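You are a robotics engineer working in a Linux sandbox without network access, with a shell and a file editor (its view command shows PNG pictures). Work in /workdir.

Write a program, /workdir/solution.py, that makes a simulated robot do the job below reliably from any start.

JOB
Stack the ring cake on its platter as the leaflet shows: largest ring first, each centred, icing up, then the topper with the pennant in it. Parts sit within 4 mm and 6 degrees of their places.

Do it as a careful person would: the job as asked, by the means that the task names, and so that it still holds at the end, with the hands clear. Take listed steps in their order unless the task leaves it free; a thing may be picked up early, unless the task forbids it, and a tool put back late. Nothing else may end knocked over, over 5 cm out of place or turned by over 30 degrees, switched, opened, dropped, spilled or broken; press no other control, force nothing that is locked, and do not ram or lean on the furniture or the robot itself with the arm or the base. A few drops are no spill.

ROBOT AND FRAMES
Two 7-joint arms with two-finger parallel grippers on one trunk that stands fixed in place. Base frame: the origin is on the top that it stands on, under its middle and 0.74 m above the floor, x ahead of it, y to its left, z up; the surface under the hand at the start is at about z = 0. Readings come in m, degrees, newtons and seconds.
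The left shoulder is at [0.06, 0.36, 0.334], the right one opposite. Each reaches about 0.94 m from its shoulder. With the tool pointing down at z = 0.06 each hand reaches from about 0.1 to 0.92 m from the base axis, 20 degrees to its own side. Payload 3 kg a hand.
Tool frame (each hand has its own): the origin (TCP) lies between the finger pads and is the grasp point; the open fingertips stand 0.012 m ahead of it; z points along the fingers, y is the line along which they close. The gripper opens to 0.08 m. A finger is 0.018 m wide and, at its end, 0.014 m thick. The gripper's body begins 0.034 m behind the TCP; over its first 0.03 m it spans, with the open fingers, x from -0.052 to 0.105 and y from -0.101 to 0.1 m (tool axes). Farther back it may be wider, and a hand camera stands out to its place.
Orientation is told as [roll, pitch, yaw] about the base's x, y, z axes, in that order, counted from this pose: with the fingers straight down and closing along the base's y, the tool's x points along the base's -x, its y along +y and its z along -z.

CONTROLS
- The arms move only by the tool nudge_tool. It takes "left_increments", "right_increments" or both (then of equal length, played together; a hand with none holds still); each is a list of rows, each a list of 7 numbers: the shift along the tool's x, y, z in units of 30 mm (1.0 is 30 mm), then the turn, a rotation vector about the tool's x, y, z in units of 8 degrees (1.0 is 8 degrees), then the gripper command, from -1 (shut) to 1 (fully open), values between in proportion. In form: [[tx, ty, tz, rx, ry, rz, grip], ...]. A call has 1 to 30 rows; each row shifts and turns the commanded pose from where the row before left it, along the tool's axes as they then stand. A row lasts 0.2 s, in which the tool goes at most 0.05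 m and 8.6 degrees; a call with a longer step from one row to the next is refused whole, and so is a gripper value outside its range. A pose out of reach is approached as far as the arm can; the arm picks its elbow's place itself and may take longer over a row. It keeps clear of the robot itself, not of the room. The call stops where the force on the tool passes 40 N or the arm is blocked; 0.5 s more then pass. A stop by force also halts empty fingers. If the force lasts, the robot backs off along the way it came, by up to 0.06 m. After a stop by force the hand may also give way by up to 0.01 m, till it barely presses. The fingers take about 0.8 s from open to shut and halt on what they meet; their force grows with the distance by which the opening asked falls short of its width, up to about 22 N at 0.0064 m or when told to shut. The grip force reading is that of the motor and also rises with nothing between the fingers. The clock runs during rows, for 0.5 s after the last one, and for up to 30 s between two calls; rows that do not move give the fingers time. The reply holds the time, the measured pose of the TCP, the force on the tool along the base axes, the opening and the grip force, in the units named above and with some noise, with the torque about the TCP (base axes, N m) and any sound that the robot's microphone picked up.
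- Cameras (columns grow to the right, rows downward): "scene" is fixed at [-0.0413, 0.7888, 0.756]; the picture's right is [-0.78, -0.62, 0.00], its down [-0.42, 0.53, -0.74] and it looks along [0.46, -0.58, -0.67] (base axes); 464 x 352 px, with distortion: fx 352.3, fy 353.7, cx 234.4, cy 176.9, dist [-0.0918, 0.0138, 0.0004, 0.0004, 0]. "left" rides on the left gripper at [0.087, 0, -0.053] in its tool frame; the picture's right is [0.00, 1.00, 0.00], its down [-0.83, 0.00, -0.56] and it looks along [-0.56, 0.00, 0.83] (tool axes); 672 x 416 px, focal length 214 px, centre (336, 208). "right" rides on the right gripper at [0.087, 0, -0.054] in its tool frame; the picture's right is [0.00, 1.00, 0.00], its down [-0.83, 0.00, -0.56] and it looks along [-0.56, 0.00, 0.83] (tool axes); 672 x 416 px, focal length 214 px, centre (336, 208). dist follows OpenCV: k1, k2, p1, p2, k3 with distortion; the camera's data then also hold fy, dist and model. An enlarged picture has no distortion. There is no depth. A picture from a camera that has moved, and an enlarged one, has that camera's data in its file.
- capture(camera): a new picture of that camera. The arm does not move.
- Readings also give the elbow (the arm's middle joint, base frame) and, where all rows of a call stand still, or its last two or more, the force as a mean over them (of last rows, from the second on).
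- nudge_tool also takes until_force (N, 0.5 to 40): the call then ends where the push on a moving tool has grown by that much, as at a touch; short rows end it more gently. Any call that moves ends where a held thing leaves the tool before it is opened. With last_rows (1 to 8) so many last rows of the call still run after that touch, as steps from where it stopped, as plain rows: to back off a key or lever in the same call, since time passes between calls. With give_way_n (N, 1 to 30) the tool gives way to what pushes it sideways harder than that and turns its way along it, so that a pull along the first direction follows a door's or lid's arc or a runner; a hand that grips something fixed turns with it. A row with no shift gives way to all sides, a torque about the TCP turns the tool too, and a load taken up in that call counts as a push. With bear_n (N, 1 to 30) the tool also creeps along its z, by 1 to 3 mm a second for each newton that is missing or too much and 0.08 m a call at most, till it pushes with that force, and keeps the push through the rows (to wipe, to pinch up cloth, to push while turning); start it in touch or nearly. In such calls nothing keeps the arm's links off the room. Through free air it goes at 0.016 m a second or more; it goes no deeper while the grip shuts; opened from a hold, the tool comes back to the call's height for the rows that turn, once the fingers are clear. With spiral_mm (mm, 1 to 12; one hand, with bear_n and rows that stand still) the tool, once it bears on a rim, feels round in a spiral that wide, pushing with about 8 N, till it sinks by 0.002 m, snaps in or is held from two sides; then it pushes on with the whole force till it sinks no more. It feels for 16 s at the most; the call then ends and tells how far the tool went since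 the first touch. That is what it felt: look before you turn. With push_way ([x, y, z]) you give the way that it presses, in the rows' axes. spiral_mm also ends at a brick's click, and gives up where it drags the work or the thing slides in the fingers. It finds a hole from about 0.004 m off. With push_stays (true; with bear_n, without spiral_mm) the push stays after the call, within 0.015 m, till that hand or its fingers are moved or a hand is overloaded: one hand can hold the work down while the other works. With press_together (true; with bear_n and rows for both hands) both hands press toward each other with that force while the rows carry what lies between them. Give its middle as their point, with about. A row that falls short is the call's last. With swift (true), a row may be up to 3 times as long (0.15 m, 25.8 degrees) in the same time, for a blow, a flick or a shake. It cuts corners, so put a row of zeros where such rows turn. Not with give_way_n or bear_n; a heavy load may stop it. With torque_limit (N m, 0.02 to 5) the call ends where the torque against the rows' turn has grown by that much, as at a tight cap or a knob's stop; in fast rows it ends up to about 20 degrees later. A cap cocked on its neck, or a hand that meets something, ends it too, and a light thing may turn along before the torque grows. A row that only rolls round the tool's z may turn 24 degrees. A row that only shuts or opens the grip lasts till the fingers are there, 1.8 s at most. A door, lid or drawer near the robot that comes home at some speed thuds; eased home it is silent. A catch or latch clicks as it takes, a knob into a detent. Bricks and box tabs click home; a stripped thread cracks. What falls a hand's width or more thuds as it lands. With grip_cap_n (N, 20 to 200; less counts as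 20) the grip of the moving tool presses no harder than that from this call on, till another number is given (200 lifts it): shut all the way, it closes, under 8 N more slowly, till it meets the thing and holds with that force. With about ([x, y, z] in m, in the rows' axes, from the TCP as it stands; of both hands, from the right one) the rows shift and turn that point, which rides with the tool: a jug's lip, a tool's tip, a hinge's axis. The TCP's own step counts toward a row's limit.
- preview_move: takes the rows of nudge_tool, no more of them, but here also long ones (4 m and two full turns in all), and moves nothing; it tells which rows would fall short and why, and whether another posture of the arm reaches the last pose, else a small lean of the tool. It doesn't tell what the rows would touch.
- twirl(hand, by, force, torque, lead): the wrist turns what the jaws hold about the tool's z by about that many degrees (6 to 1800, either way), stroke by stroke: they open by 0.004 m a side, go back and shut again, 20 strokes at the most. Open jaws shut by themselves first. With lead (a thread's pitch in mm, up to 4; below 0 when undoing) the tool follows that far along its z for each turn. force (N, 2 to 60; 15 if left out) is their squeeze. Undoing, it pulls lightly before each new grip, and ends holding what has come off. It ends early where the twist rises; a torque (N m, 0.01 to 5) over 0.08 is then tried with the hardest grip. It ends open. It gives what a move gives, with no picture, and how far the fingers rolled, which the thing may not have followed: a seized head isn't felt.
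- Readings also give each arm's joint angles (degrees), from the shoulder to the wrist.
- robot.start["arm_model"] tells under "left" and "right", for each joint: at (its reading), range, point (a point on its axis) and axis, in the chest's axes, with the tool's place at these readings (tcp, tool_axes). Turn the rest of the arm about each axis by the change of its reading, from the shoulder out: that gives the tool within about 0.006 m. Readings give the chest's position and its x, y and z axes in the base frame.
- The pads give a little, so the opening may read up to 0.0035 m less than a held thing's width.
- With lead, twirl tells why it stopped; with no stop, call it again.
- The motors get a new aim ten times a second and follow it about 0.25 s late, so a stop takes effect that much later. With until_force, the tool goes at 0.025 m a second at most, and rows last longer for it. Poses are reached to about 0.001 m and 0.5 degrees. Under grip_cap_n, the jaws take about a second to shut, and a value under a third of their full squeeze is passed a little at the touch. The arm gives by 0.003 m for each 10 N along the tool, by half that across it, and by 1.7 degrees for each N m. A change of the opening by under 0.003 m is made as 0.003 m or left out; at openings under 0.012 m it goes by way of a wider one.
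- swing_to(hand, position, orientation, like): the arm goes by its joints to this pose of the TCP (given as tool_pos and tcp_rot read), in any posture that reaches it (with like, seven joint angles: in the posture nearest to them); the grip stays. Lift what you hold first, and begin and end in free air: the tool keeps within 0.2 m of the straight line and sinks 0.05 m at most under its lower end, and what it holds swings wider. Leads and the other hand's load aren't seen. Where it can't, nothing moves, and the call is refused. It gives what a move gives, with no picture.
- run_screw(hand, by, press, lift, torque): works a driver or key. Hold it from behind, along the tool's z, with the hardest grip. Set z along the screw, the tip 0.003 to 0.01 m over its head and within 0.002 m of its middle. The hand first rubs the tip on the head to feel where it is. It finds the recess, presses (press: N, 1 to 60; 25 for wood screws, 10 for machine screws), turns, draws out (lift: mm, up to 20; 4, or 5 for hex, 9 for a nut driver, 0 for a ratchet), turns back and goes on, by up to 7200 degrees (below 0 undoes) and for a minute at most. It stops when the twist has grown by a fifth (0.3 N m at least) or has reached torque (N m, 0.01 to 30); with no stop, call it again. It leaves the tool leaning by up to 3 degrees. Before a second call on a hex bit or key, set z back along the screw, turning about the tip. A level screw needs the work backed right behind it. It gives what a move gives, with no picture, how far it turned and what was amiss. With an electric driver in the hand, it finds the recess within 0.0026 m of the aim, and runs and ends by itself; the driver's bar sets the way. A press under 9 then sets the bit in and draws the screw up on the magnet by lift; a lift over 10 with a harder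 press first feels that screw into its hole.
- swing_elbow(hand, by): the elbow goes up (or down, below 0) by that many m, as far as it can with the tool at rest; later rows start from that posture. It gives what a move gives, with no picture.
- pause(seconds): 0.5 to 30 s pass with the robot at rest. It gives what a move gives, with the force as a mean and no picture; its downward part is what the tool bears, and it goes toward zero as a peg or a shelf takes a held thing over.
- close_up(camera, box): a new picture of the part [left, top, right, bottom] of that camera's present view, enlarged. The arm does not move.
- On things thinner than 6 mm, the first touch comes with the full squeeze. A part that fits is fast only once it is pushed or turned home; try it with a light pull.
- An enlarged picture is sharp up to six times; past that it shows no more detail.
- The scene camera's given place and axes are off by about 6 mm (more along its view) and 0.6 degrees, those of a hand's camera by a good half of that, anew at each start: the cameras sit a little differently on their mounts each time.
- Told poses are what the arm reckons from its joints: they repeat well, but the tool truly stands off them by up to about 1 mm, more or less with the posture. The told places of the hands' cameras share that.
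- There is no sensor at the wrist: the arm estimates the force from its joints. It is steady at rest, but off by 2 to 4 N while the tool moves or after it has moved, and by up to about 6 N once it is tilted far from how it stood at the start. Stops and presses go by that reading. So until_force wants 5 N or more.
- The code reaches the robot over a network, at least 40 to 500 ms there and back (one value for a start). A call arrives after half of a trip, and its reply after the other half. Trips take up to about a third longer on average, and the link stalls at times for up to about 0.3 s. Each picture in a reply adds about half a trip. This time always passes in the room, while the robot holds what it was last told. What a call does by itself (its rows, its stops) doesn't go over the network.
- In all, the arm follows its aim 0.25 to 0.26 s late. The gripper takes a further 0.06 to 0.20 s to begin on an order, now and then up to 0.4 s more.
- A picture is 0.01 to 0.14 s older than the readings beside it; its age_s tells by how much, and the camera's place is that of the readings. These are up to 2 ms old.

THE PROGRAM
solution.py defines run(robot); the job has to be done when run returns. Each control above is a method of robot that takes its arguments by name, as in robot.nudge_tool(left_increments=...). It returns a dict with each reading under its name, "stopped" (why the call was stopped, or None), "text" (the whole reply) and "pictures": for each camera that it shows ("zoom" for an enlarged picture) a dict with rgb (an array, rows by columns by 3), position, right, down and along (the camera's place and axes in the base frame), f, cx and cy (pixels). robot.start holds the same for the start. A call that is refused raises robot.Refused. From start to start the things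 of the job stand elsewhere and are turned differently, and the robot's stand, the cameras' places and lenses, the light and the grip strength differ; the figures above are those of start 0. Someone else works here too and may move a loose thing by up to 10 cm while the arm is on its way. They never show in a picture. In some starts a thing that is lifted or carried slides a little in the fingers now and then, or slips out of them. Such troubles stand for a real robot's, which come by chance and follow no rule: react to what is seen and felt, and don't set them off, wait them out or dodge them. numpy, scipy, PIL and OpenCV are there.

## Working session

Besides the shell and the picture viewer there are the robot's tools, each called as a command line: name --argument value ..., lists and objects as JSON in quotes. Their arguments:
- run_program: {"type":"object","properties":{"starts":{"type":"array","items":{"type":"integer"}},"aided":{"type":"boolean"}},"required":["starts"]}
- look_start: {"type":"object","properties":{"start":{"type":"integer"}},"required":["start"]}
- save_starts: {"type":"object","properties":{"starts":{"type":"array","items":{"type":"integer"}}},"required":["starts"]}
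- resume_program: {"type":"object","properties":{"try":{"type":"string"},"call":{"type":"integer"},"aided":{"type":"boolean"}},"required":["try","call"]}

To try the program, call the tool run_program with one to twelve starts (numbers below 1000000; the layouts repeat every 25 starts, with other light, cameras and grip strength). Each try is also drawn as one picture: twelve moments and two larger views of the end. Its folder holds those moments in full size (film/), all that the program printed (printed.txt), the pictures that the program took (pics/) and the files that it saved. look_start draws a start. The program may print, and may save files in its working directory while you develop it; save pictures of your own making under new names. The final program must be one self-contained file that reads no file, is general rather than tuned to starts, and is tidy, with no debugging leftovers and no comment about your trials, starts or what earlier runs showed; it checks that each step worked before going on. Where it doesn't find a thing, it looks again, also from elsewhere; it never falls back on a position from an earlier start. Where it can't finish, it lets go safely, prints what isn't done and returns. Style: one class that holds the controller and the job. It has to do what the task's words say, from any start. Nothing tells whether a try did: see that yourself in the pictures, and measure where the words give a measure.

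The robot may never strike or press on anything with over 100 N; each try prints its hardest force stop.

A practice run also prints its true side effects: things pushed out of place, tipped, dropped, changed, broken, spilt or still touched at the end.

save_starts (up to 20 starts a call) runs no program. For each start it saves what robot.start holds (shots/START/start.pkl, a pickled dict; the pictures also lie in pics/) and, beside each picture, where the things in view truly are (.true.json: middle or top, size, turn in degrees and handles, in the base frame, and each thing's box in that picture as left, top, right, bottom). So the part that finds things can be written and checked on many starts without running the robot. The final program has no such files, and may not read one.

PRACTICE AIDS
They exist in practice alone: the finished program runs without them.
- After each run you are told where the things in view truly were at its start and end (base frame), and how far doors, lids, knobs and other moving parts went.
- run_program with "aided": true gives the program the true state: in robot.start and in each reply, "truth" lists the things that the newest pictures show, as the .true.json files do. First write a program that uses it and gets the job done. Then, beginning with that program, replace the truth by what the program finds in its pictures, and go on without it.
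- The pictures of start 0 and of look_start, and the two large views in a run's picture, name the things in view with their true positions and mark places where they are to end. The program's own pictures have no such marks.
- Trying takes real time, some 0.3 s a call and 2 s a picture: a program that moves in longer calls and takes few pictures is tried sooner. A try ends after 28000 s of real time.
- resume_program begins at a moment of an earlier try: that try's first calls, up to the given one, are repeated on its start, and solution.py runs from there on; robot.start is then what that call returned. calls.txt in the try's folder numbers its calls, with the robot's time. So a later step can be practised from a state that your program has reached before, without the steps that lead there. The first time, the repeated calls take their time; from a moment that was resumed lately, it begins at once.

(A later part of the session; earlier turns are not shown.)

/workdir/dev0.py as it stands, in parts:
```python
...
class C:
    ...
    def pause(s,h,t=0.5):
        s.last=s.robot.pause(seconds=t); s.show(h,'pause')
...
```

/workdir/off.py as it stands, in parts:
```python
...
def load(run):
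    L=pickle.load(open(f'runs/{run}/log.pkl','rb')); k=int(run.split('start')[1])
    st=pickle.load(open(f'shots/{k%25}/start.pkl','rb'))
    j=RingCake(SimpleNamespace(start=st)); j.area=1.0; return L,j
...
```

View /workdir/vend.png

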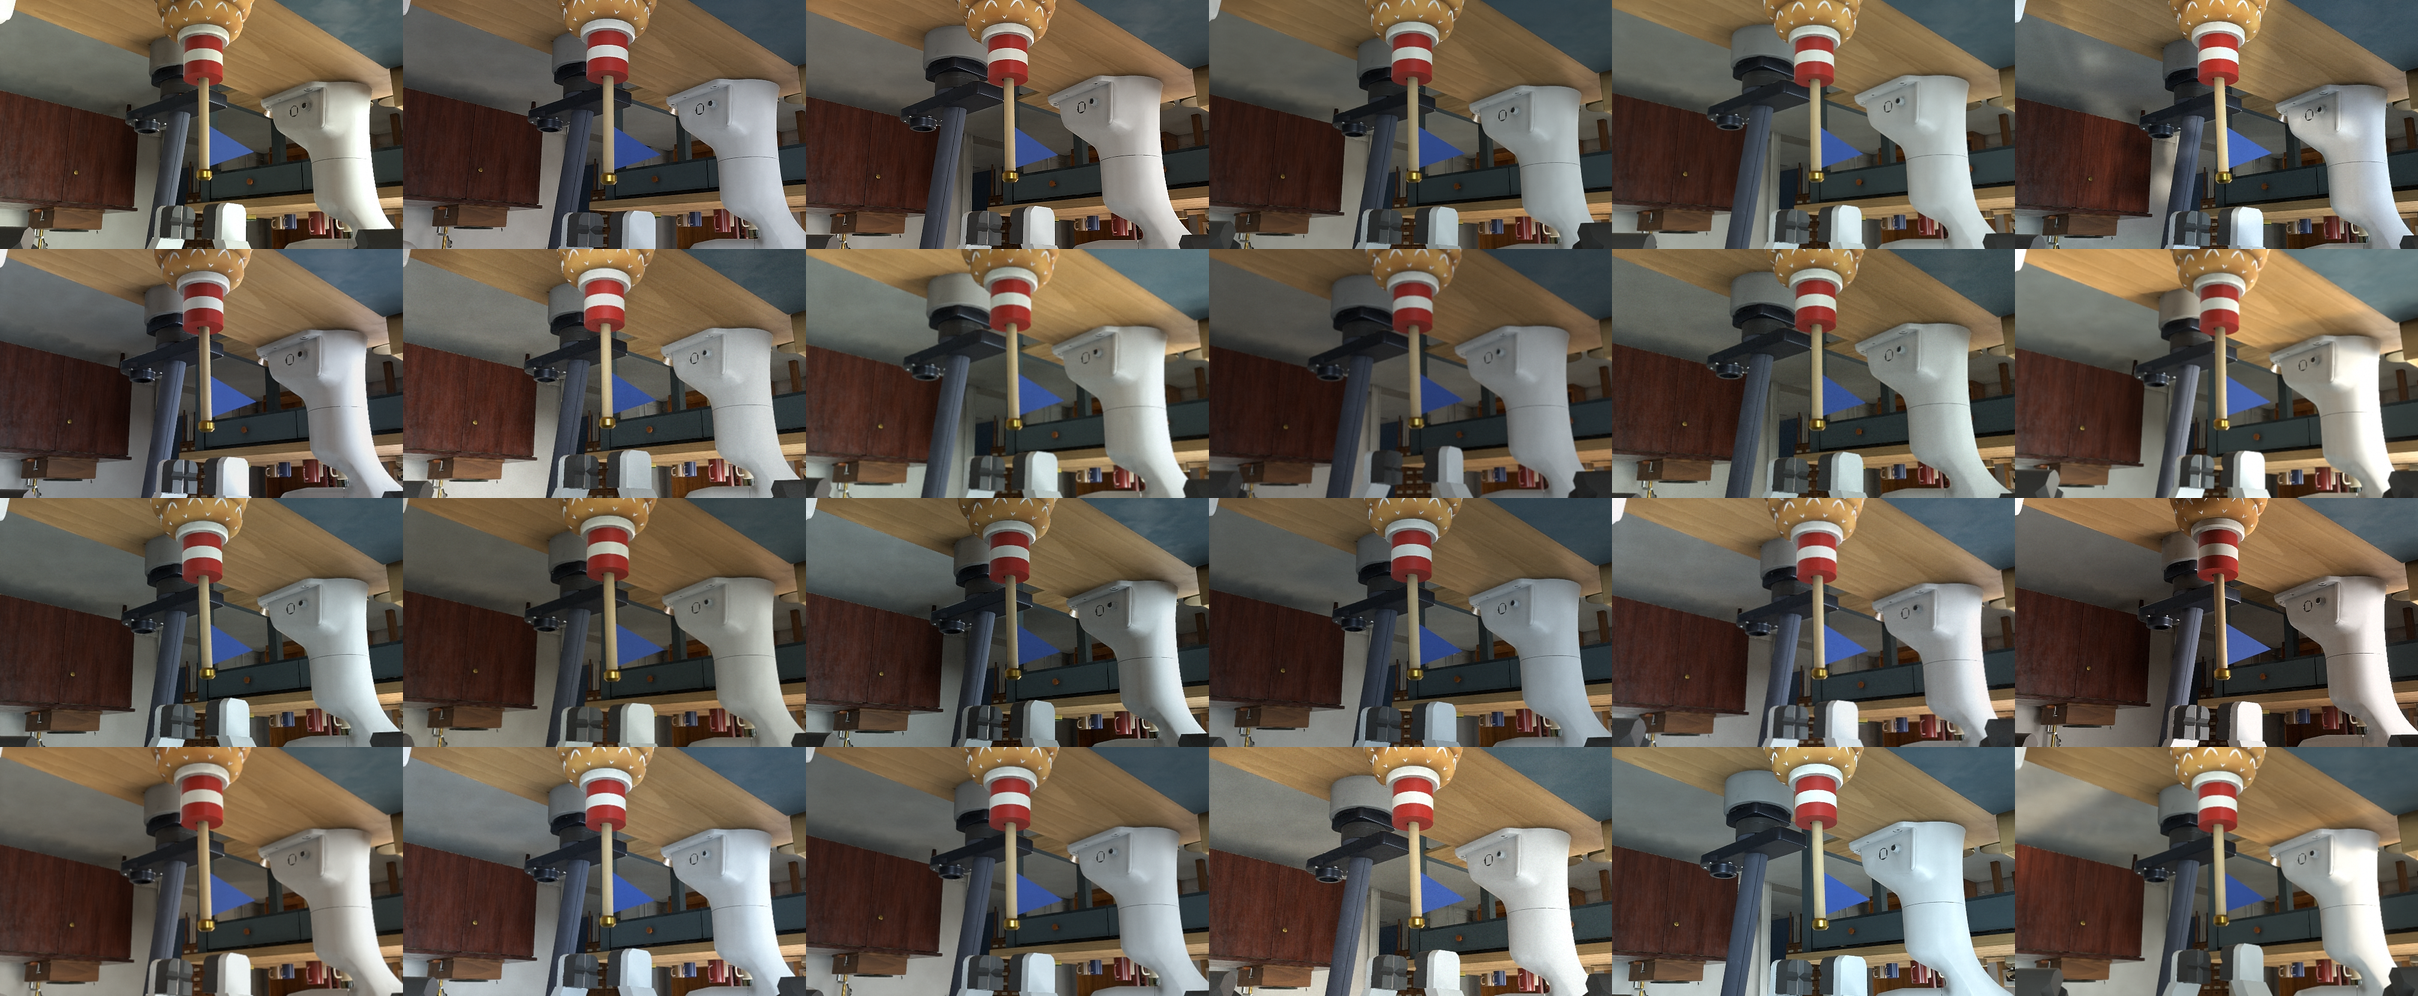

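```bash
cd /workdir; python3 - <<'E'
import glob,json,numpy as np
end={282:-89,283:-89,284:-89,285:-89,286:-83,287:-87,288:-89,289:-90,290:-89,291:-89,292:-82,293:-90,294:-89,295:-82,296:-88,297:-89,298:-88,299:-88,300:-83,301:-89,302:-89,303:-90,304:-83,305:-89}
for d in sorted(glob.glob('runs/08[34]_start*')):
    q=[]
    for f in sorted(glob.glob(d+'/pics/*.json')):
        n=f.split('/')[-1][:-5]
        if n.startswith('000') or 'true' in n: continue
        q.append((n,json.load(open(f))))
    k=[i for i,(n,j) in enumerate(q) if 'zoom' in n and abs(j['position'][2]-.122)<.02 and int(n[:3])>400][-1]
    yaw=lambda j:np.degrees(np.arctan2(j['right'][1],j['right'][0]))-90
    print(d[-3:],end[int(d[-3:])],[(n,round(yaw(j)),round(j['along'][2],2)) for n,j in q[k-1:k+6]])
E
sed -n '95,116p' runs/084_start299/calls.txt; ls runs/084_start299/pics | grep png | sed -n '24,40p' | xargs
```

```text
282 -89 [('437_zoom', 30, -0.83), ('442_zoom', 30, -0.83), ('444_zoom', 30, -0.83), ('445_right', 30, -0.83), ('453_right', 0, -0.97), ('457_zoom', -270, -0.83), ('459_zoom', -270, -0.83)]
283 -89 [('437_zoom', 30, -0.83), ('442_zoom', 30, -0.83), ('444_zoom', 30, -0.83), ('445_right', 30, -0.83), ('453_right', 0, -0.97), ('457_zoom', 90, -0.82), ('459_zoom', -270, -0.83)]
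284 -89 [('456_zoom', 30, -0.83), ('461_zoom', 30, -0.83), ('463_zoom', 30, -0.83), ('464_right', 30, -0.83), ('472_right', 15, -0.97), ('476_zoom', 90, -0.83), ('478_zoom', 90, -0.83)]
285 -89 [('466_zoom', 30, -0.83), ('471_zoom', 30, -0.83), ('473_zoom', 30, -0.83), ('474_right', 30, -0.83), ('482_right', 0, -0.97), ('486_zoom', 90, -0.83), ('488_zoom', 90, -0.83)]
286 -83 [('456_zoom', 30, -0.83), ('461_zoom', 30, -0.83), ('463_zoom', 30, -0.83), ('464_right', 30, -0.83), ('471_right', 15, -0.97), ('475_zoom', 90, -0.83), ('478_zoom', 90, -0.83)]
287 -87 [('443_zoom', 30, -0.83), ('448_zoom', 30, -0.83), ('450_zoom', 30, -0.83), ('451_right', 30, -0.83), ('458_right', 0, -0.97), ('463_zoom', 90, -0.83), ('465_zoom', 90, -0.83)]
288 -89 [('453_zoom', 30, -0.83), ('458_zoom', 30, -0.83), ('460_zoom', 30, -0.83), ('461_right', 30, -0.83), ('469_right', 0, -0.97), ('473_zoom', -270, -0.83), ('475_zoom', -270, -0.83)]
289 -90 [('437_zoom', 30, -0.83), ('442_zoom', 30, -0.83), ('444_zoom', 30, -0.83), ('445_right', 30, -0.83), ('452_right', 0, -0.97), ('457_zoom', -270, -0.83), ('459_zoom', -270, -0.83)]
290 -89 [('478_zoom', 40, -0.83), ('483_zoom', 40, -0.83), ('486_zoom', 40, -0.82), ('487_right', 40, -0.82), ('494_right', 15, -0.97), ('498_zoom', 90, -0.83), ('500_zoom', 90, -0.83)]
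291 -89 [('455_zoom', 30, -0.83), ('460_zoom', 30, -0.83), ('462_zoom', 30, -0.83), ('463_right', 30, -0.83), ('471_right', 15, -0.97), ('475_zoom', 90, -0.83), ('477_zoom', 90, -0.82)]
292 -82 [('438_zoom', 30, -0.83), ('443_zoom', 30, -0.83), ('445_zoom', 30, -0.83), ('446_right', 30, -0.83), ('454_right', 15, -0.97), ('458_zoom', 90, -0.83), ('460_zoom', 90, -0.83)]
293 -90 [('435_zoom', 30, -0.83), ('440_zoom', 30, -0.83), ('442_zoom', 30, -0.83), ('443_right', 30, -0.83), ('451_right', 0, -0.97), ('455_zoom', -270, -0.83), ('457_zoom', -270, -0.83)]
294 -89 [('439_zoom', 30, -0.83), ('444_zoom', 30, -0.83), ('446_zoom', 30, -0.83), ('447_right', 30, -0.83), ('455_right', 0, -0.97), ('459_zoom', -270, -0.83), ('461_zoom', -270, -0.83)]
295 -82 [('435_zoom', 30, -0.83), ('440_zoom', 30, -0.83), ('442_zoom', 30, -0.83), ('443_right', 30, -0.83), ('450_right', 0, -0.97), ('455_zoom', 90, -0.83), ('457_zoom', 90, -0.83)]
296 -88 [('456_zoom', 30, -0.83), ('461_zoom', 30, -0.83), ('463_zoom', 30, -0.83), ('464_right', 30, -0.83), ('471_right', 0, -0.97), ('476_zoom', -270, -0.83), ('478_zoom', -270, -0.83)]
297 -89 [('438_zoom', 30, -0.83), ('443_zoom', 30, -0.83), ('445_zoom', 30, -0.83), ('446_right', 30, -0.83), ('454_right', 0, -0.97), ('458_zoom', -270, -0.83), ('460_zoom', -270, -0.83)]
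298 -88 [('438_zoom', 30, -0.83), ('443_zoom', 30, -0.83), ('445_zoom', 30, -0.83), ('446_right', 30, -0.83), ('454_right', 0, -0.97), ('458_zoom', 90, -0.83), ('460_zoom', -270, -0.83)]
299 -88 [('457_zoom', 30, -0.83), ('462_zoom', 30, -0.83), ('464_zoom', 30, -0.83), ('465_right', 30, -0.83), ('473_right', 0, -0.97), ('477_zoom', 90, -0.83), ('479_zoom', 90, -0.83)]
300 -83 [('456_zoom', 30, -0.83), ('461_zoom', 30, -0.83), ('463_zoom', 30, -0.82), ('464_right', 30, -0.82), ('471_right', 0, -0.97), ('475_zoom', -270, -0.83), ('477_zoom', -270, -0.83)]
301 -89 [('455_zoom', 30, -0.83), ('461_zoom', 30, -0.83), ('463_zoom', 30, -0.82), ('464_right', 30, -0.82), ('471_right', 0, -0.97), ('475_zoom', 90, -0.83), ('477_zoom', 90, -0.83)]
302 -89 [('463_zoom', 30, -0.82), ('468_zoom', 30, -0.82), ('470_zoom', 30, -0.82), ('471_right', 30, -0.82), ('478_right', 0, -0.97), ('483_zoom', 90, -0.83), ('485_zoom', -270, -0.83)]
303 -90 [('460_zoom', 30, -0.83), ('466_zoom', 30, -0.83), ('468_zoom', 30, -0.83), ('469_right', 30, -0.83), ('476_right', 15, -0.97), ('480_zoom', 90, -0.82), ('482_zoom', 90, -0.83)]
304 -83 [('434_zoom', 30, -0.83), ('439_zoom', 30, -0.82), ('441_zoom', 30, -0.86), ('442_right', 30, -0.86), ('449_right', 15, -0.97), ('454_zoom', -270, -0.83), ('456_zoom', -270, -0.83)]
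305 -89 [('435_zoom', 30, -0.83), ('440_zoom', 30, -0.83), ('442_zoom', 30, -0.82), ('443_right', 30, -0.82), ('450_right', 0, -0.97), ('455_zoom', 90, -0.83), ('457_zoom', -270, -0.83)]
95 158.2 s close_up
96 160.5 s nudge_tool
97 161.8 s swing_to
98 163.8 s nudge_tool
99 164.1 s capture
100 165.6 s nudge_tool
101 165.9 s capture
102 168.1 s nudge_tool
103 169.5 s swing_to
104 170.7 s nudge_tool
105 171.0 s capture
106 172.5 s nudge_tool
107 175.5 s swing_to
108 177.4 s nudge_tool
109 177.6 s capture
110 178.1 s close_up
111 179.8 s nudge_tool
112 182.6 s swing_to
113 184.7 s nudge_tool
114 185.0 s capture
115 185.4 s close_up
116 187.6 s nudge_tool
102_right.png 103_zoom.png 108_right.png 109_zoom.png 116_left.png 117_zoom.png 122_left.png 124_left.png 129_left.png 133_left.png 134_zoom.png 139_left.png 140_zoom.png 145_left.png 147_left.png 152_left.png 155_left.png
```

```bash
cd /workdir; cmp solution.py job_v12.py && cat > solution.py <<'E'
def run(robot):
    print(robot.start["stopped"]); print(robot.start["text"][:900])
    print(robot.pause(seconds=1)["text"][:900])
E
```

```text
(no output)
```

resume_program --try "083_start285" --call 70

```text
start 285: the program ran to its end; ended at 118 s after 1 calls; force stops 0; side effects: none; picture: runs/085_start285/film.png
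truly, at the start (base frame, m): almond cake ring middle [0.44, -0.205, 0.012], turned -90.0 degrees; almond cake ring middle [0.445, -0.025, 0.012], turned -90.0 degrees; almond cake ring middle [0.45, 0.495, 0.012], turned -90.0 degrees; almond cake ring middle [0.285, 0.055, 0.012], turned -90.0 degrees; almond cake ring middle [0.31, 0.435, 0.012], turned -90.0 degrees; almond cake ring middle [0.295, -0.09, 0.012], turned -90.0 degrees; almond cake ring middle [0.281, -0.207, 0.012], turned -75.0 degrees; almond cake ring middle [0.47, 0.12, 0.012], turned -90.0 degrees; almond cake ring middle [0.465, 0.36, 0.012], turned -90.0 degrees; almond cake ring middle [0.33, 0.548, 0.012], turned -90.0 degrees; almond cake ring middle [0.44, -0.205, 0.012], turned -90.0 degrees; striped cake topper middle [0.485, 0.275, 0.029], turned -90.0 degrees; cake pennant middle [0.485, 0.19, 0.046], turned -90.0 degrees; ring cake leaflet middle [0.63, 0.145, 0.133], turned -90.0 degrees; cake platter middle [0.3, 0.25, 0.015], turned -90.0 degrees
truly, at the end (base frame, m): almond cake ring middle [0.299, 0.25, 0.032], turned 10.0 degrees; almond cake ring middle [0.445, -0.025, 0.012], turned -90.0 degrees; almond cake ring middle [0.45, 0.495, 0.012], turned -90.0 degrees; almond cake ring middle [0.285, 0.055, 0.012], turned -90.0 degrees; almond cake ring middle [0.31, 0.435, 0.012], turned -90.0 degrees; almond cake ring middle [0.295, -0.09, 0.012], turned -90.0 degrees; almond cake ring middle [0.47, 0.12, 0.012], turned -90.0 degrees; almond cake ring middle [0.465, 0.36, 0.012], turned -90.0 degrees; almond cake ring middle [0.33, 0.548, 0.012], turned -90.0 degrees; striped cake topper middle [0.485, 0.275, 0.029], turned -90.0 degrees; cake pennant middle [0.485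, 0.19, 0.046], turned -90.0 degrees; pastry board middle [0.36, 0.145, 0.013], turned -90.0 degrees; ring cake leaflet middle [0.63, 0.145, 0.133], turned -90.0 degrees; cake platter middle [0.3, 0.25, 0.015], turned -90.0 degrees; yellow t-shirt middle [0.356, -0.375, 0.045], its own corners (two of the hem, then the upper outer ends) [[0.354, -0.438, 0.007], [0.351, -0.386, 0.006], [0.452, -0.319, 0.006], [0.273, -0.424, 0.006]], the middle of its top edge [0.38, -0.322, 0.021], 16% lying open; washing trug middle [0.36, -0.377, 0.035], turned -90.0 degrees
stopped in row 9 (right hand): the force on the tool changed by as much as was asked; the commanded pose now lies on the row's line, as far along as the tool got
time: 115.9
left_tool_pos: [0.1901, 0.71, 0.3541]
left_tcp_rot: [-0.1, 0.1, 30.0]
left_wrist_force: [-0.3, -1.4, -1.9]
left_torque: [0.18, -0.03, 0.05]
left_gripper_width: 0.0801
left_gripper_force: 0.0
left_joint angles: [-68.0, -32.0, -1.4, 146.5, -0.8, 65.6, -38.9]
left_elbow: [0.022, 0.2699, 0.646]
right_tool_pos: [0.4388, -0.0309, 0.0212]
right_tcp_rot: [-0.1, 0.0, 50.0]
right_wrist_force: [-0.4, 1.1, 1.2]
right_torque: [-0.05, 0.2, 0.17]
right_gripper_width: 0.0614
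right_gripper_force: 0.1
right_joint angles: [39.9, 28.6, 0.8, 134.6, -1.8, 16.8, -7.6]
right_elbow: [0.231, -0.216, 0.5719]
right joints allow a turn about the tool's z of: [170.0, -240.0]
chest position: [0.0001, 0.0001, 0.3341]
chest axes: [[1.0, 0.0, 0.0], [0.0, 1.0, 0.0], [0.0, 0.0, 1.0]]
stopped in row 9 (right hand): the force on the tool changed by as much as was asked; the commanded pose now lies on the row's li
time: 117.6
left_tool_pos: [0.19, 0.71, 0.3541]
left_tcp_rot: [-0.1, 0.1, 30.0]
left_wrist_force: [-0.4, -1.1, -2.0]
left_mean force: [-0.38, -1.28, -1.94]
left_torque: [0.14, -0.05, 0.06]
left_gripper_width: 0.0801
left_gripper_force: 0.0
left_joint angles: [-68.0, -32.0, -1.4, 146.5, -0.8, 65.6, -38.9]
left_elbow: [0.022, 0.2699, 0.646]
right_tool_pos: [0.4389, -0.0309, 0.0212]
right_tcp_rot: [-0.1, 0.0, 50.0]
right_wrist_force: [-0.5, 0.8, 1.5]
right_mean force: [-0.51, 0.91, 1.35]
right_torque: [-0.02, 0.19, 0.17]
right_gripper_width: 0.0614
right_gripper_force: 0.1
right_joint angles: [39.9, 28.6, 0.8, 134.6, -1.8, 16.8, -7.6]
right_elbow: [0.231, -0.216, 0.5719]
chest position: [0.0001, 0.0001, 0.3341]
chest axes: [[1.0, 0.0, 0.0], [0.0, 1.0, 0.0], [0.0, 0.0, 1.0]]
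```

resume_program --try "083_start290" --call 411

```text
start 290: the program ran to its end; ended at 550 s after 1 calls; force stops 0; side effects: none; picture: runs/086_start290/film.png
truly, at the start (base frame, m): almond cake ring middle [0.44, -0.255, 0.012], turned -90.0 degrees; almond cake ring middle [0.445, -0.075, 0.012], turned -90.0 degrees; almond cake ring middle [0.45, 0.445, 0.012], turned -90.0 degrees; almond cake ring middle [0.285, 0.005, 0.012], turned -90.0 degrees; almond cake ring middle [0.31, 0.385, 0.012], turned -90.0 degrees; almond cake ring middle [0.295, -0.14, 0.012], turned -90.0 degrees; almond cake ring middle [0.284, -0.264, 0.012], turned -111.0 degrees; almond cake ring middle [0.47, 0.07, 0.012], turned -90.0 degrees; almond cake ring middle [0.465, 0.31, 0.012], turned -90.0 degrees; almond cake ring middle [0.331, 0.525, 0.012], turned -61.0 degrees; almond cake ring middle [0.44, -0.255, 0.012], turned -90.0 degrees; striped cake topper middle [0.485, 0.225, 0.029], turned -90.0 degrees; cake pennant middle [0.485, 0.14, 0.046], turned -90.0 degrees; ring cake leaflet middle [0.63, 0.095, 0.133], turned -90.0 degrees; pastry board middle [0.36, 0.095, 0.013], turned -90.0 degrees; yellow t-shirt middle [0.356, -0.425, 0.045], its own corners (two of the hem, then the upper outer ends) [[0.354, -0.488, 0.007], [0.351, -0.436, 0.006], [0.452, -0.369, 0.006], [0.273, -0.474, 0.006]], the middle of its top edge [0.38, -0.372, 0.021], 16% lying open
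truly, at the end (base frame, m): almond cake ring middle [0.299, 0.2, 0.032], turned -30.0 degrees; almond cake ring middle [0.299, 0.2, 0.045], turned -45.0 degrees; almond cake ring middle [0.3, 0.2, 0.058], turned -120.0 degrees; almond cake ring middle [0.299, 0.2, 0.071], turned -75.0 degrees; almond cake ring middle [0.301, 0.199, 0.084], turned -120.0 degrees; almond cake ring middle [0.299, 0.2, 0.097], turned -75.0 degrees; almond cake ring middle [0.299, 0.199, 0.11], turned -90.0 degrees; almond cake ring middle [0.3, 0.2, 0.123], turned -76.0 degrees; almond cake ring middle [0.3, 0.201, 0.136], turned -121.0 degrees; almond cake ring middle [0.299, 0.201, 0.149], turned -138.0 degrees; almond cake ring middle [0.3, 0.2, 0.162], turned -34.0 degrees; striped cake topper middle [0.485, 0.225, 0.029], turned -90.0 degrees; cake pennant middle [0.485, 0.14, 0.046], turned -90.0 degrees; pastry board middle [0.36, 0.095, 0.013], turned -90.0 degrees; cake platter middle [0.3, 0.2, 0.015], turned -90.0 degrees; ring cake leaflet middle [0.63, 0.095, 0.133], turned -90.0 degrees
stopped in row 4 (right hand): the force on the tool changed by as much as was asked; the commanded pose now lies on the row's line, as far along as the tool got
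time: 548.3
left_tool_pos: [0.1902, 0.7098, 0.3537]
left_tcp_rot: [-0.1, -0.1, 30.0]
left_wrist_force: [0.4, 0.2, -0.7]
left_torque: [-0.15, -0.01, 0.0]
left_gripper_width: 0.0777
left_gripper_force: 0.0
left_joint angles: [-68.1, -32.1, -1.4, 146.7, -0.7, 65.4, -39.0]
left_elbow: [0.0219, 0.2699, 0.645]
right_tool_pos: [0.4842, 0.2249, 0.0566]
right_tcp_rot: [0.1, 0.1, 30.0]
right_wrist_force: [-0.1, -0.2, 1.6]
right_torque: [-0.11, -0.12, 0.19]
right_gripper_width: 0.0415
right_gripper_force: 0.0
right_joint angles: [52.5, 51.5, 2.0, 81.7, -2.0, 46.9, 25.0]
right_elbow: [0.2401, -0.122, 0.4659]
right joints allow a turn about the tool's z of: [110.0, -260.0]
chest position: [0.0001, -0.0, 0.334]
chest axes: [[1.0, 0.0, 0.0], [0.0, 1.0, 0.0], [0.0, 0.0, 1.0]]
stopped in row 4 (right hand): the force on the tool changed by as much as was asked; the commanded pose now lies on the row's li
time: 549.9
left_tool_pos: [0.1902, 0.7098, 0.3537]
left_tcp_rot: [-0.1, -0.1, 30.0]
left_wrist_force: [0.5, 0.2, -0.7]
left_mean force: [0.49, 0.36, -0.68]
left_torque: [-0.16, 0.0, -0.01]
left_gripper_width: 0.0777
left_gripper_force: 0.1
left_joint angles: [-68.1, -32.1, -1.4, 146.7, -0.7, 65.4, -39.0]
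left_elbow: [0.0221, 0.2689, 0.6451]
right_tool_pos: [0.4842, 0.225, 0.0566]
right_tcp_rot: [0.1, 0.1, 30.0]
right_wrist_force: [-0.1, -0.2, 1.6]
right_mean force: [-0.08, -0.21, 1.59]
right_torque: [-0.11, -0.13, 0.16]
right_gripper_width: 0.0415
right_gripper_force: 0.0
right_joint angles: [52.5, 51.5, 2.0, 81.7, -2.0, 46.9, 25.0]
right_elbow: [0.2401, -0.122, 0.4659]
chest position: [0.0001, -0.0, 0.334]
chest axes: [[1.0, 0.0, 0.0], [0.0, 1.0, 0.0], [0.0, 0.0, 1.0]]
```

```bash
cd /workdir; cp job_v12.py solution.py; cmp solution.py job.py && echo restored
```

```text
restored
```

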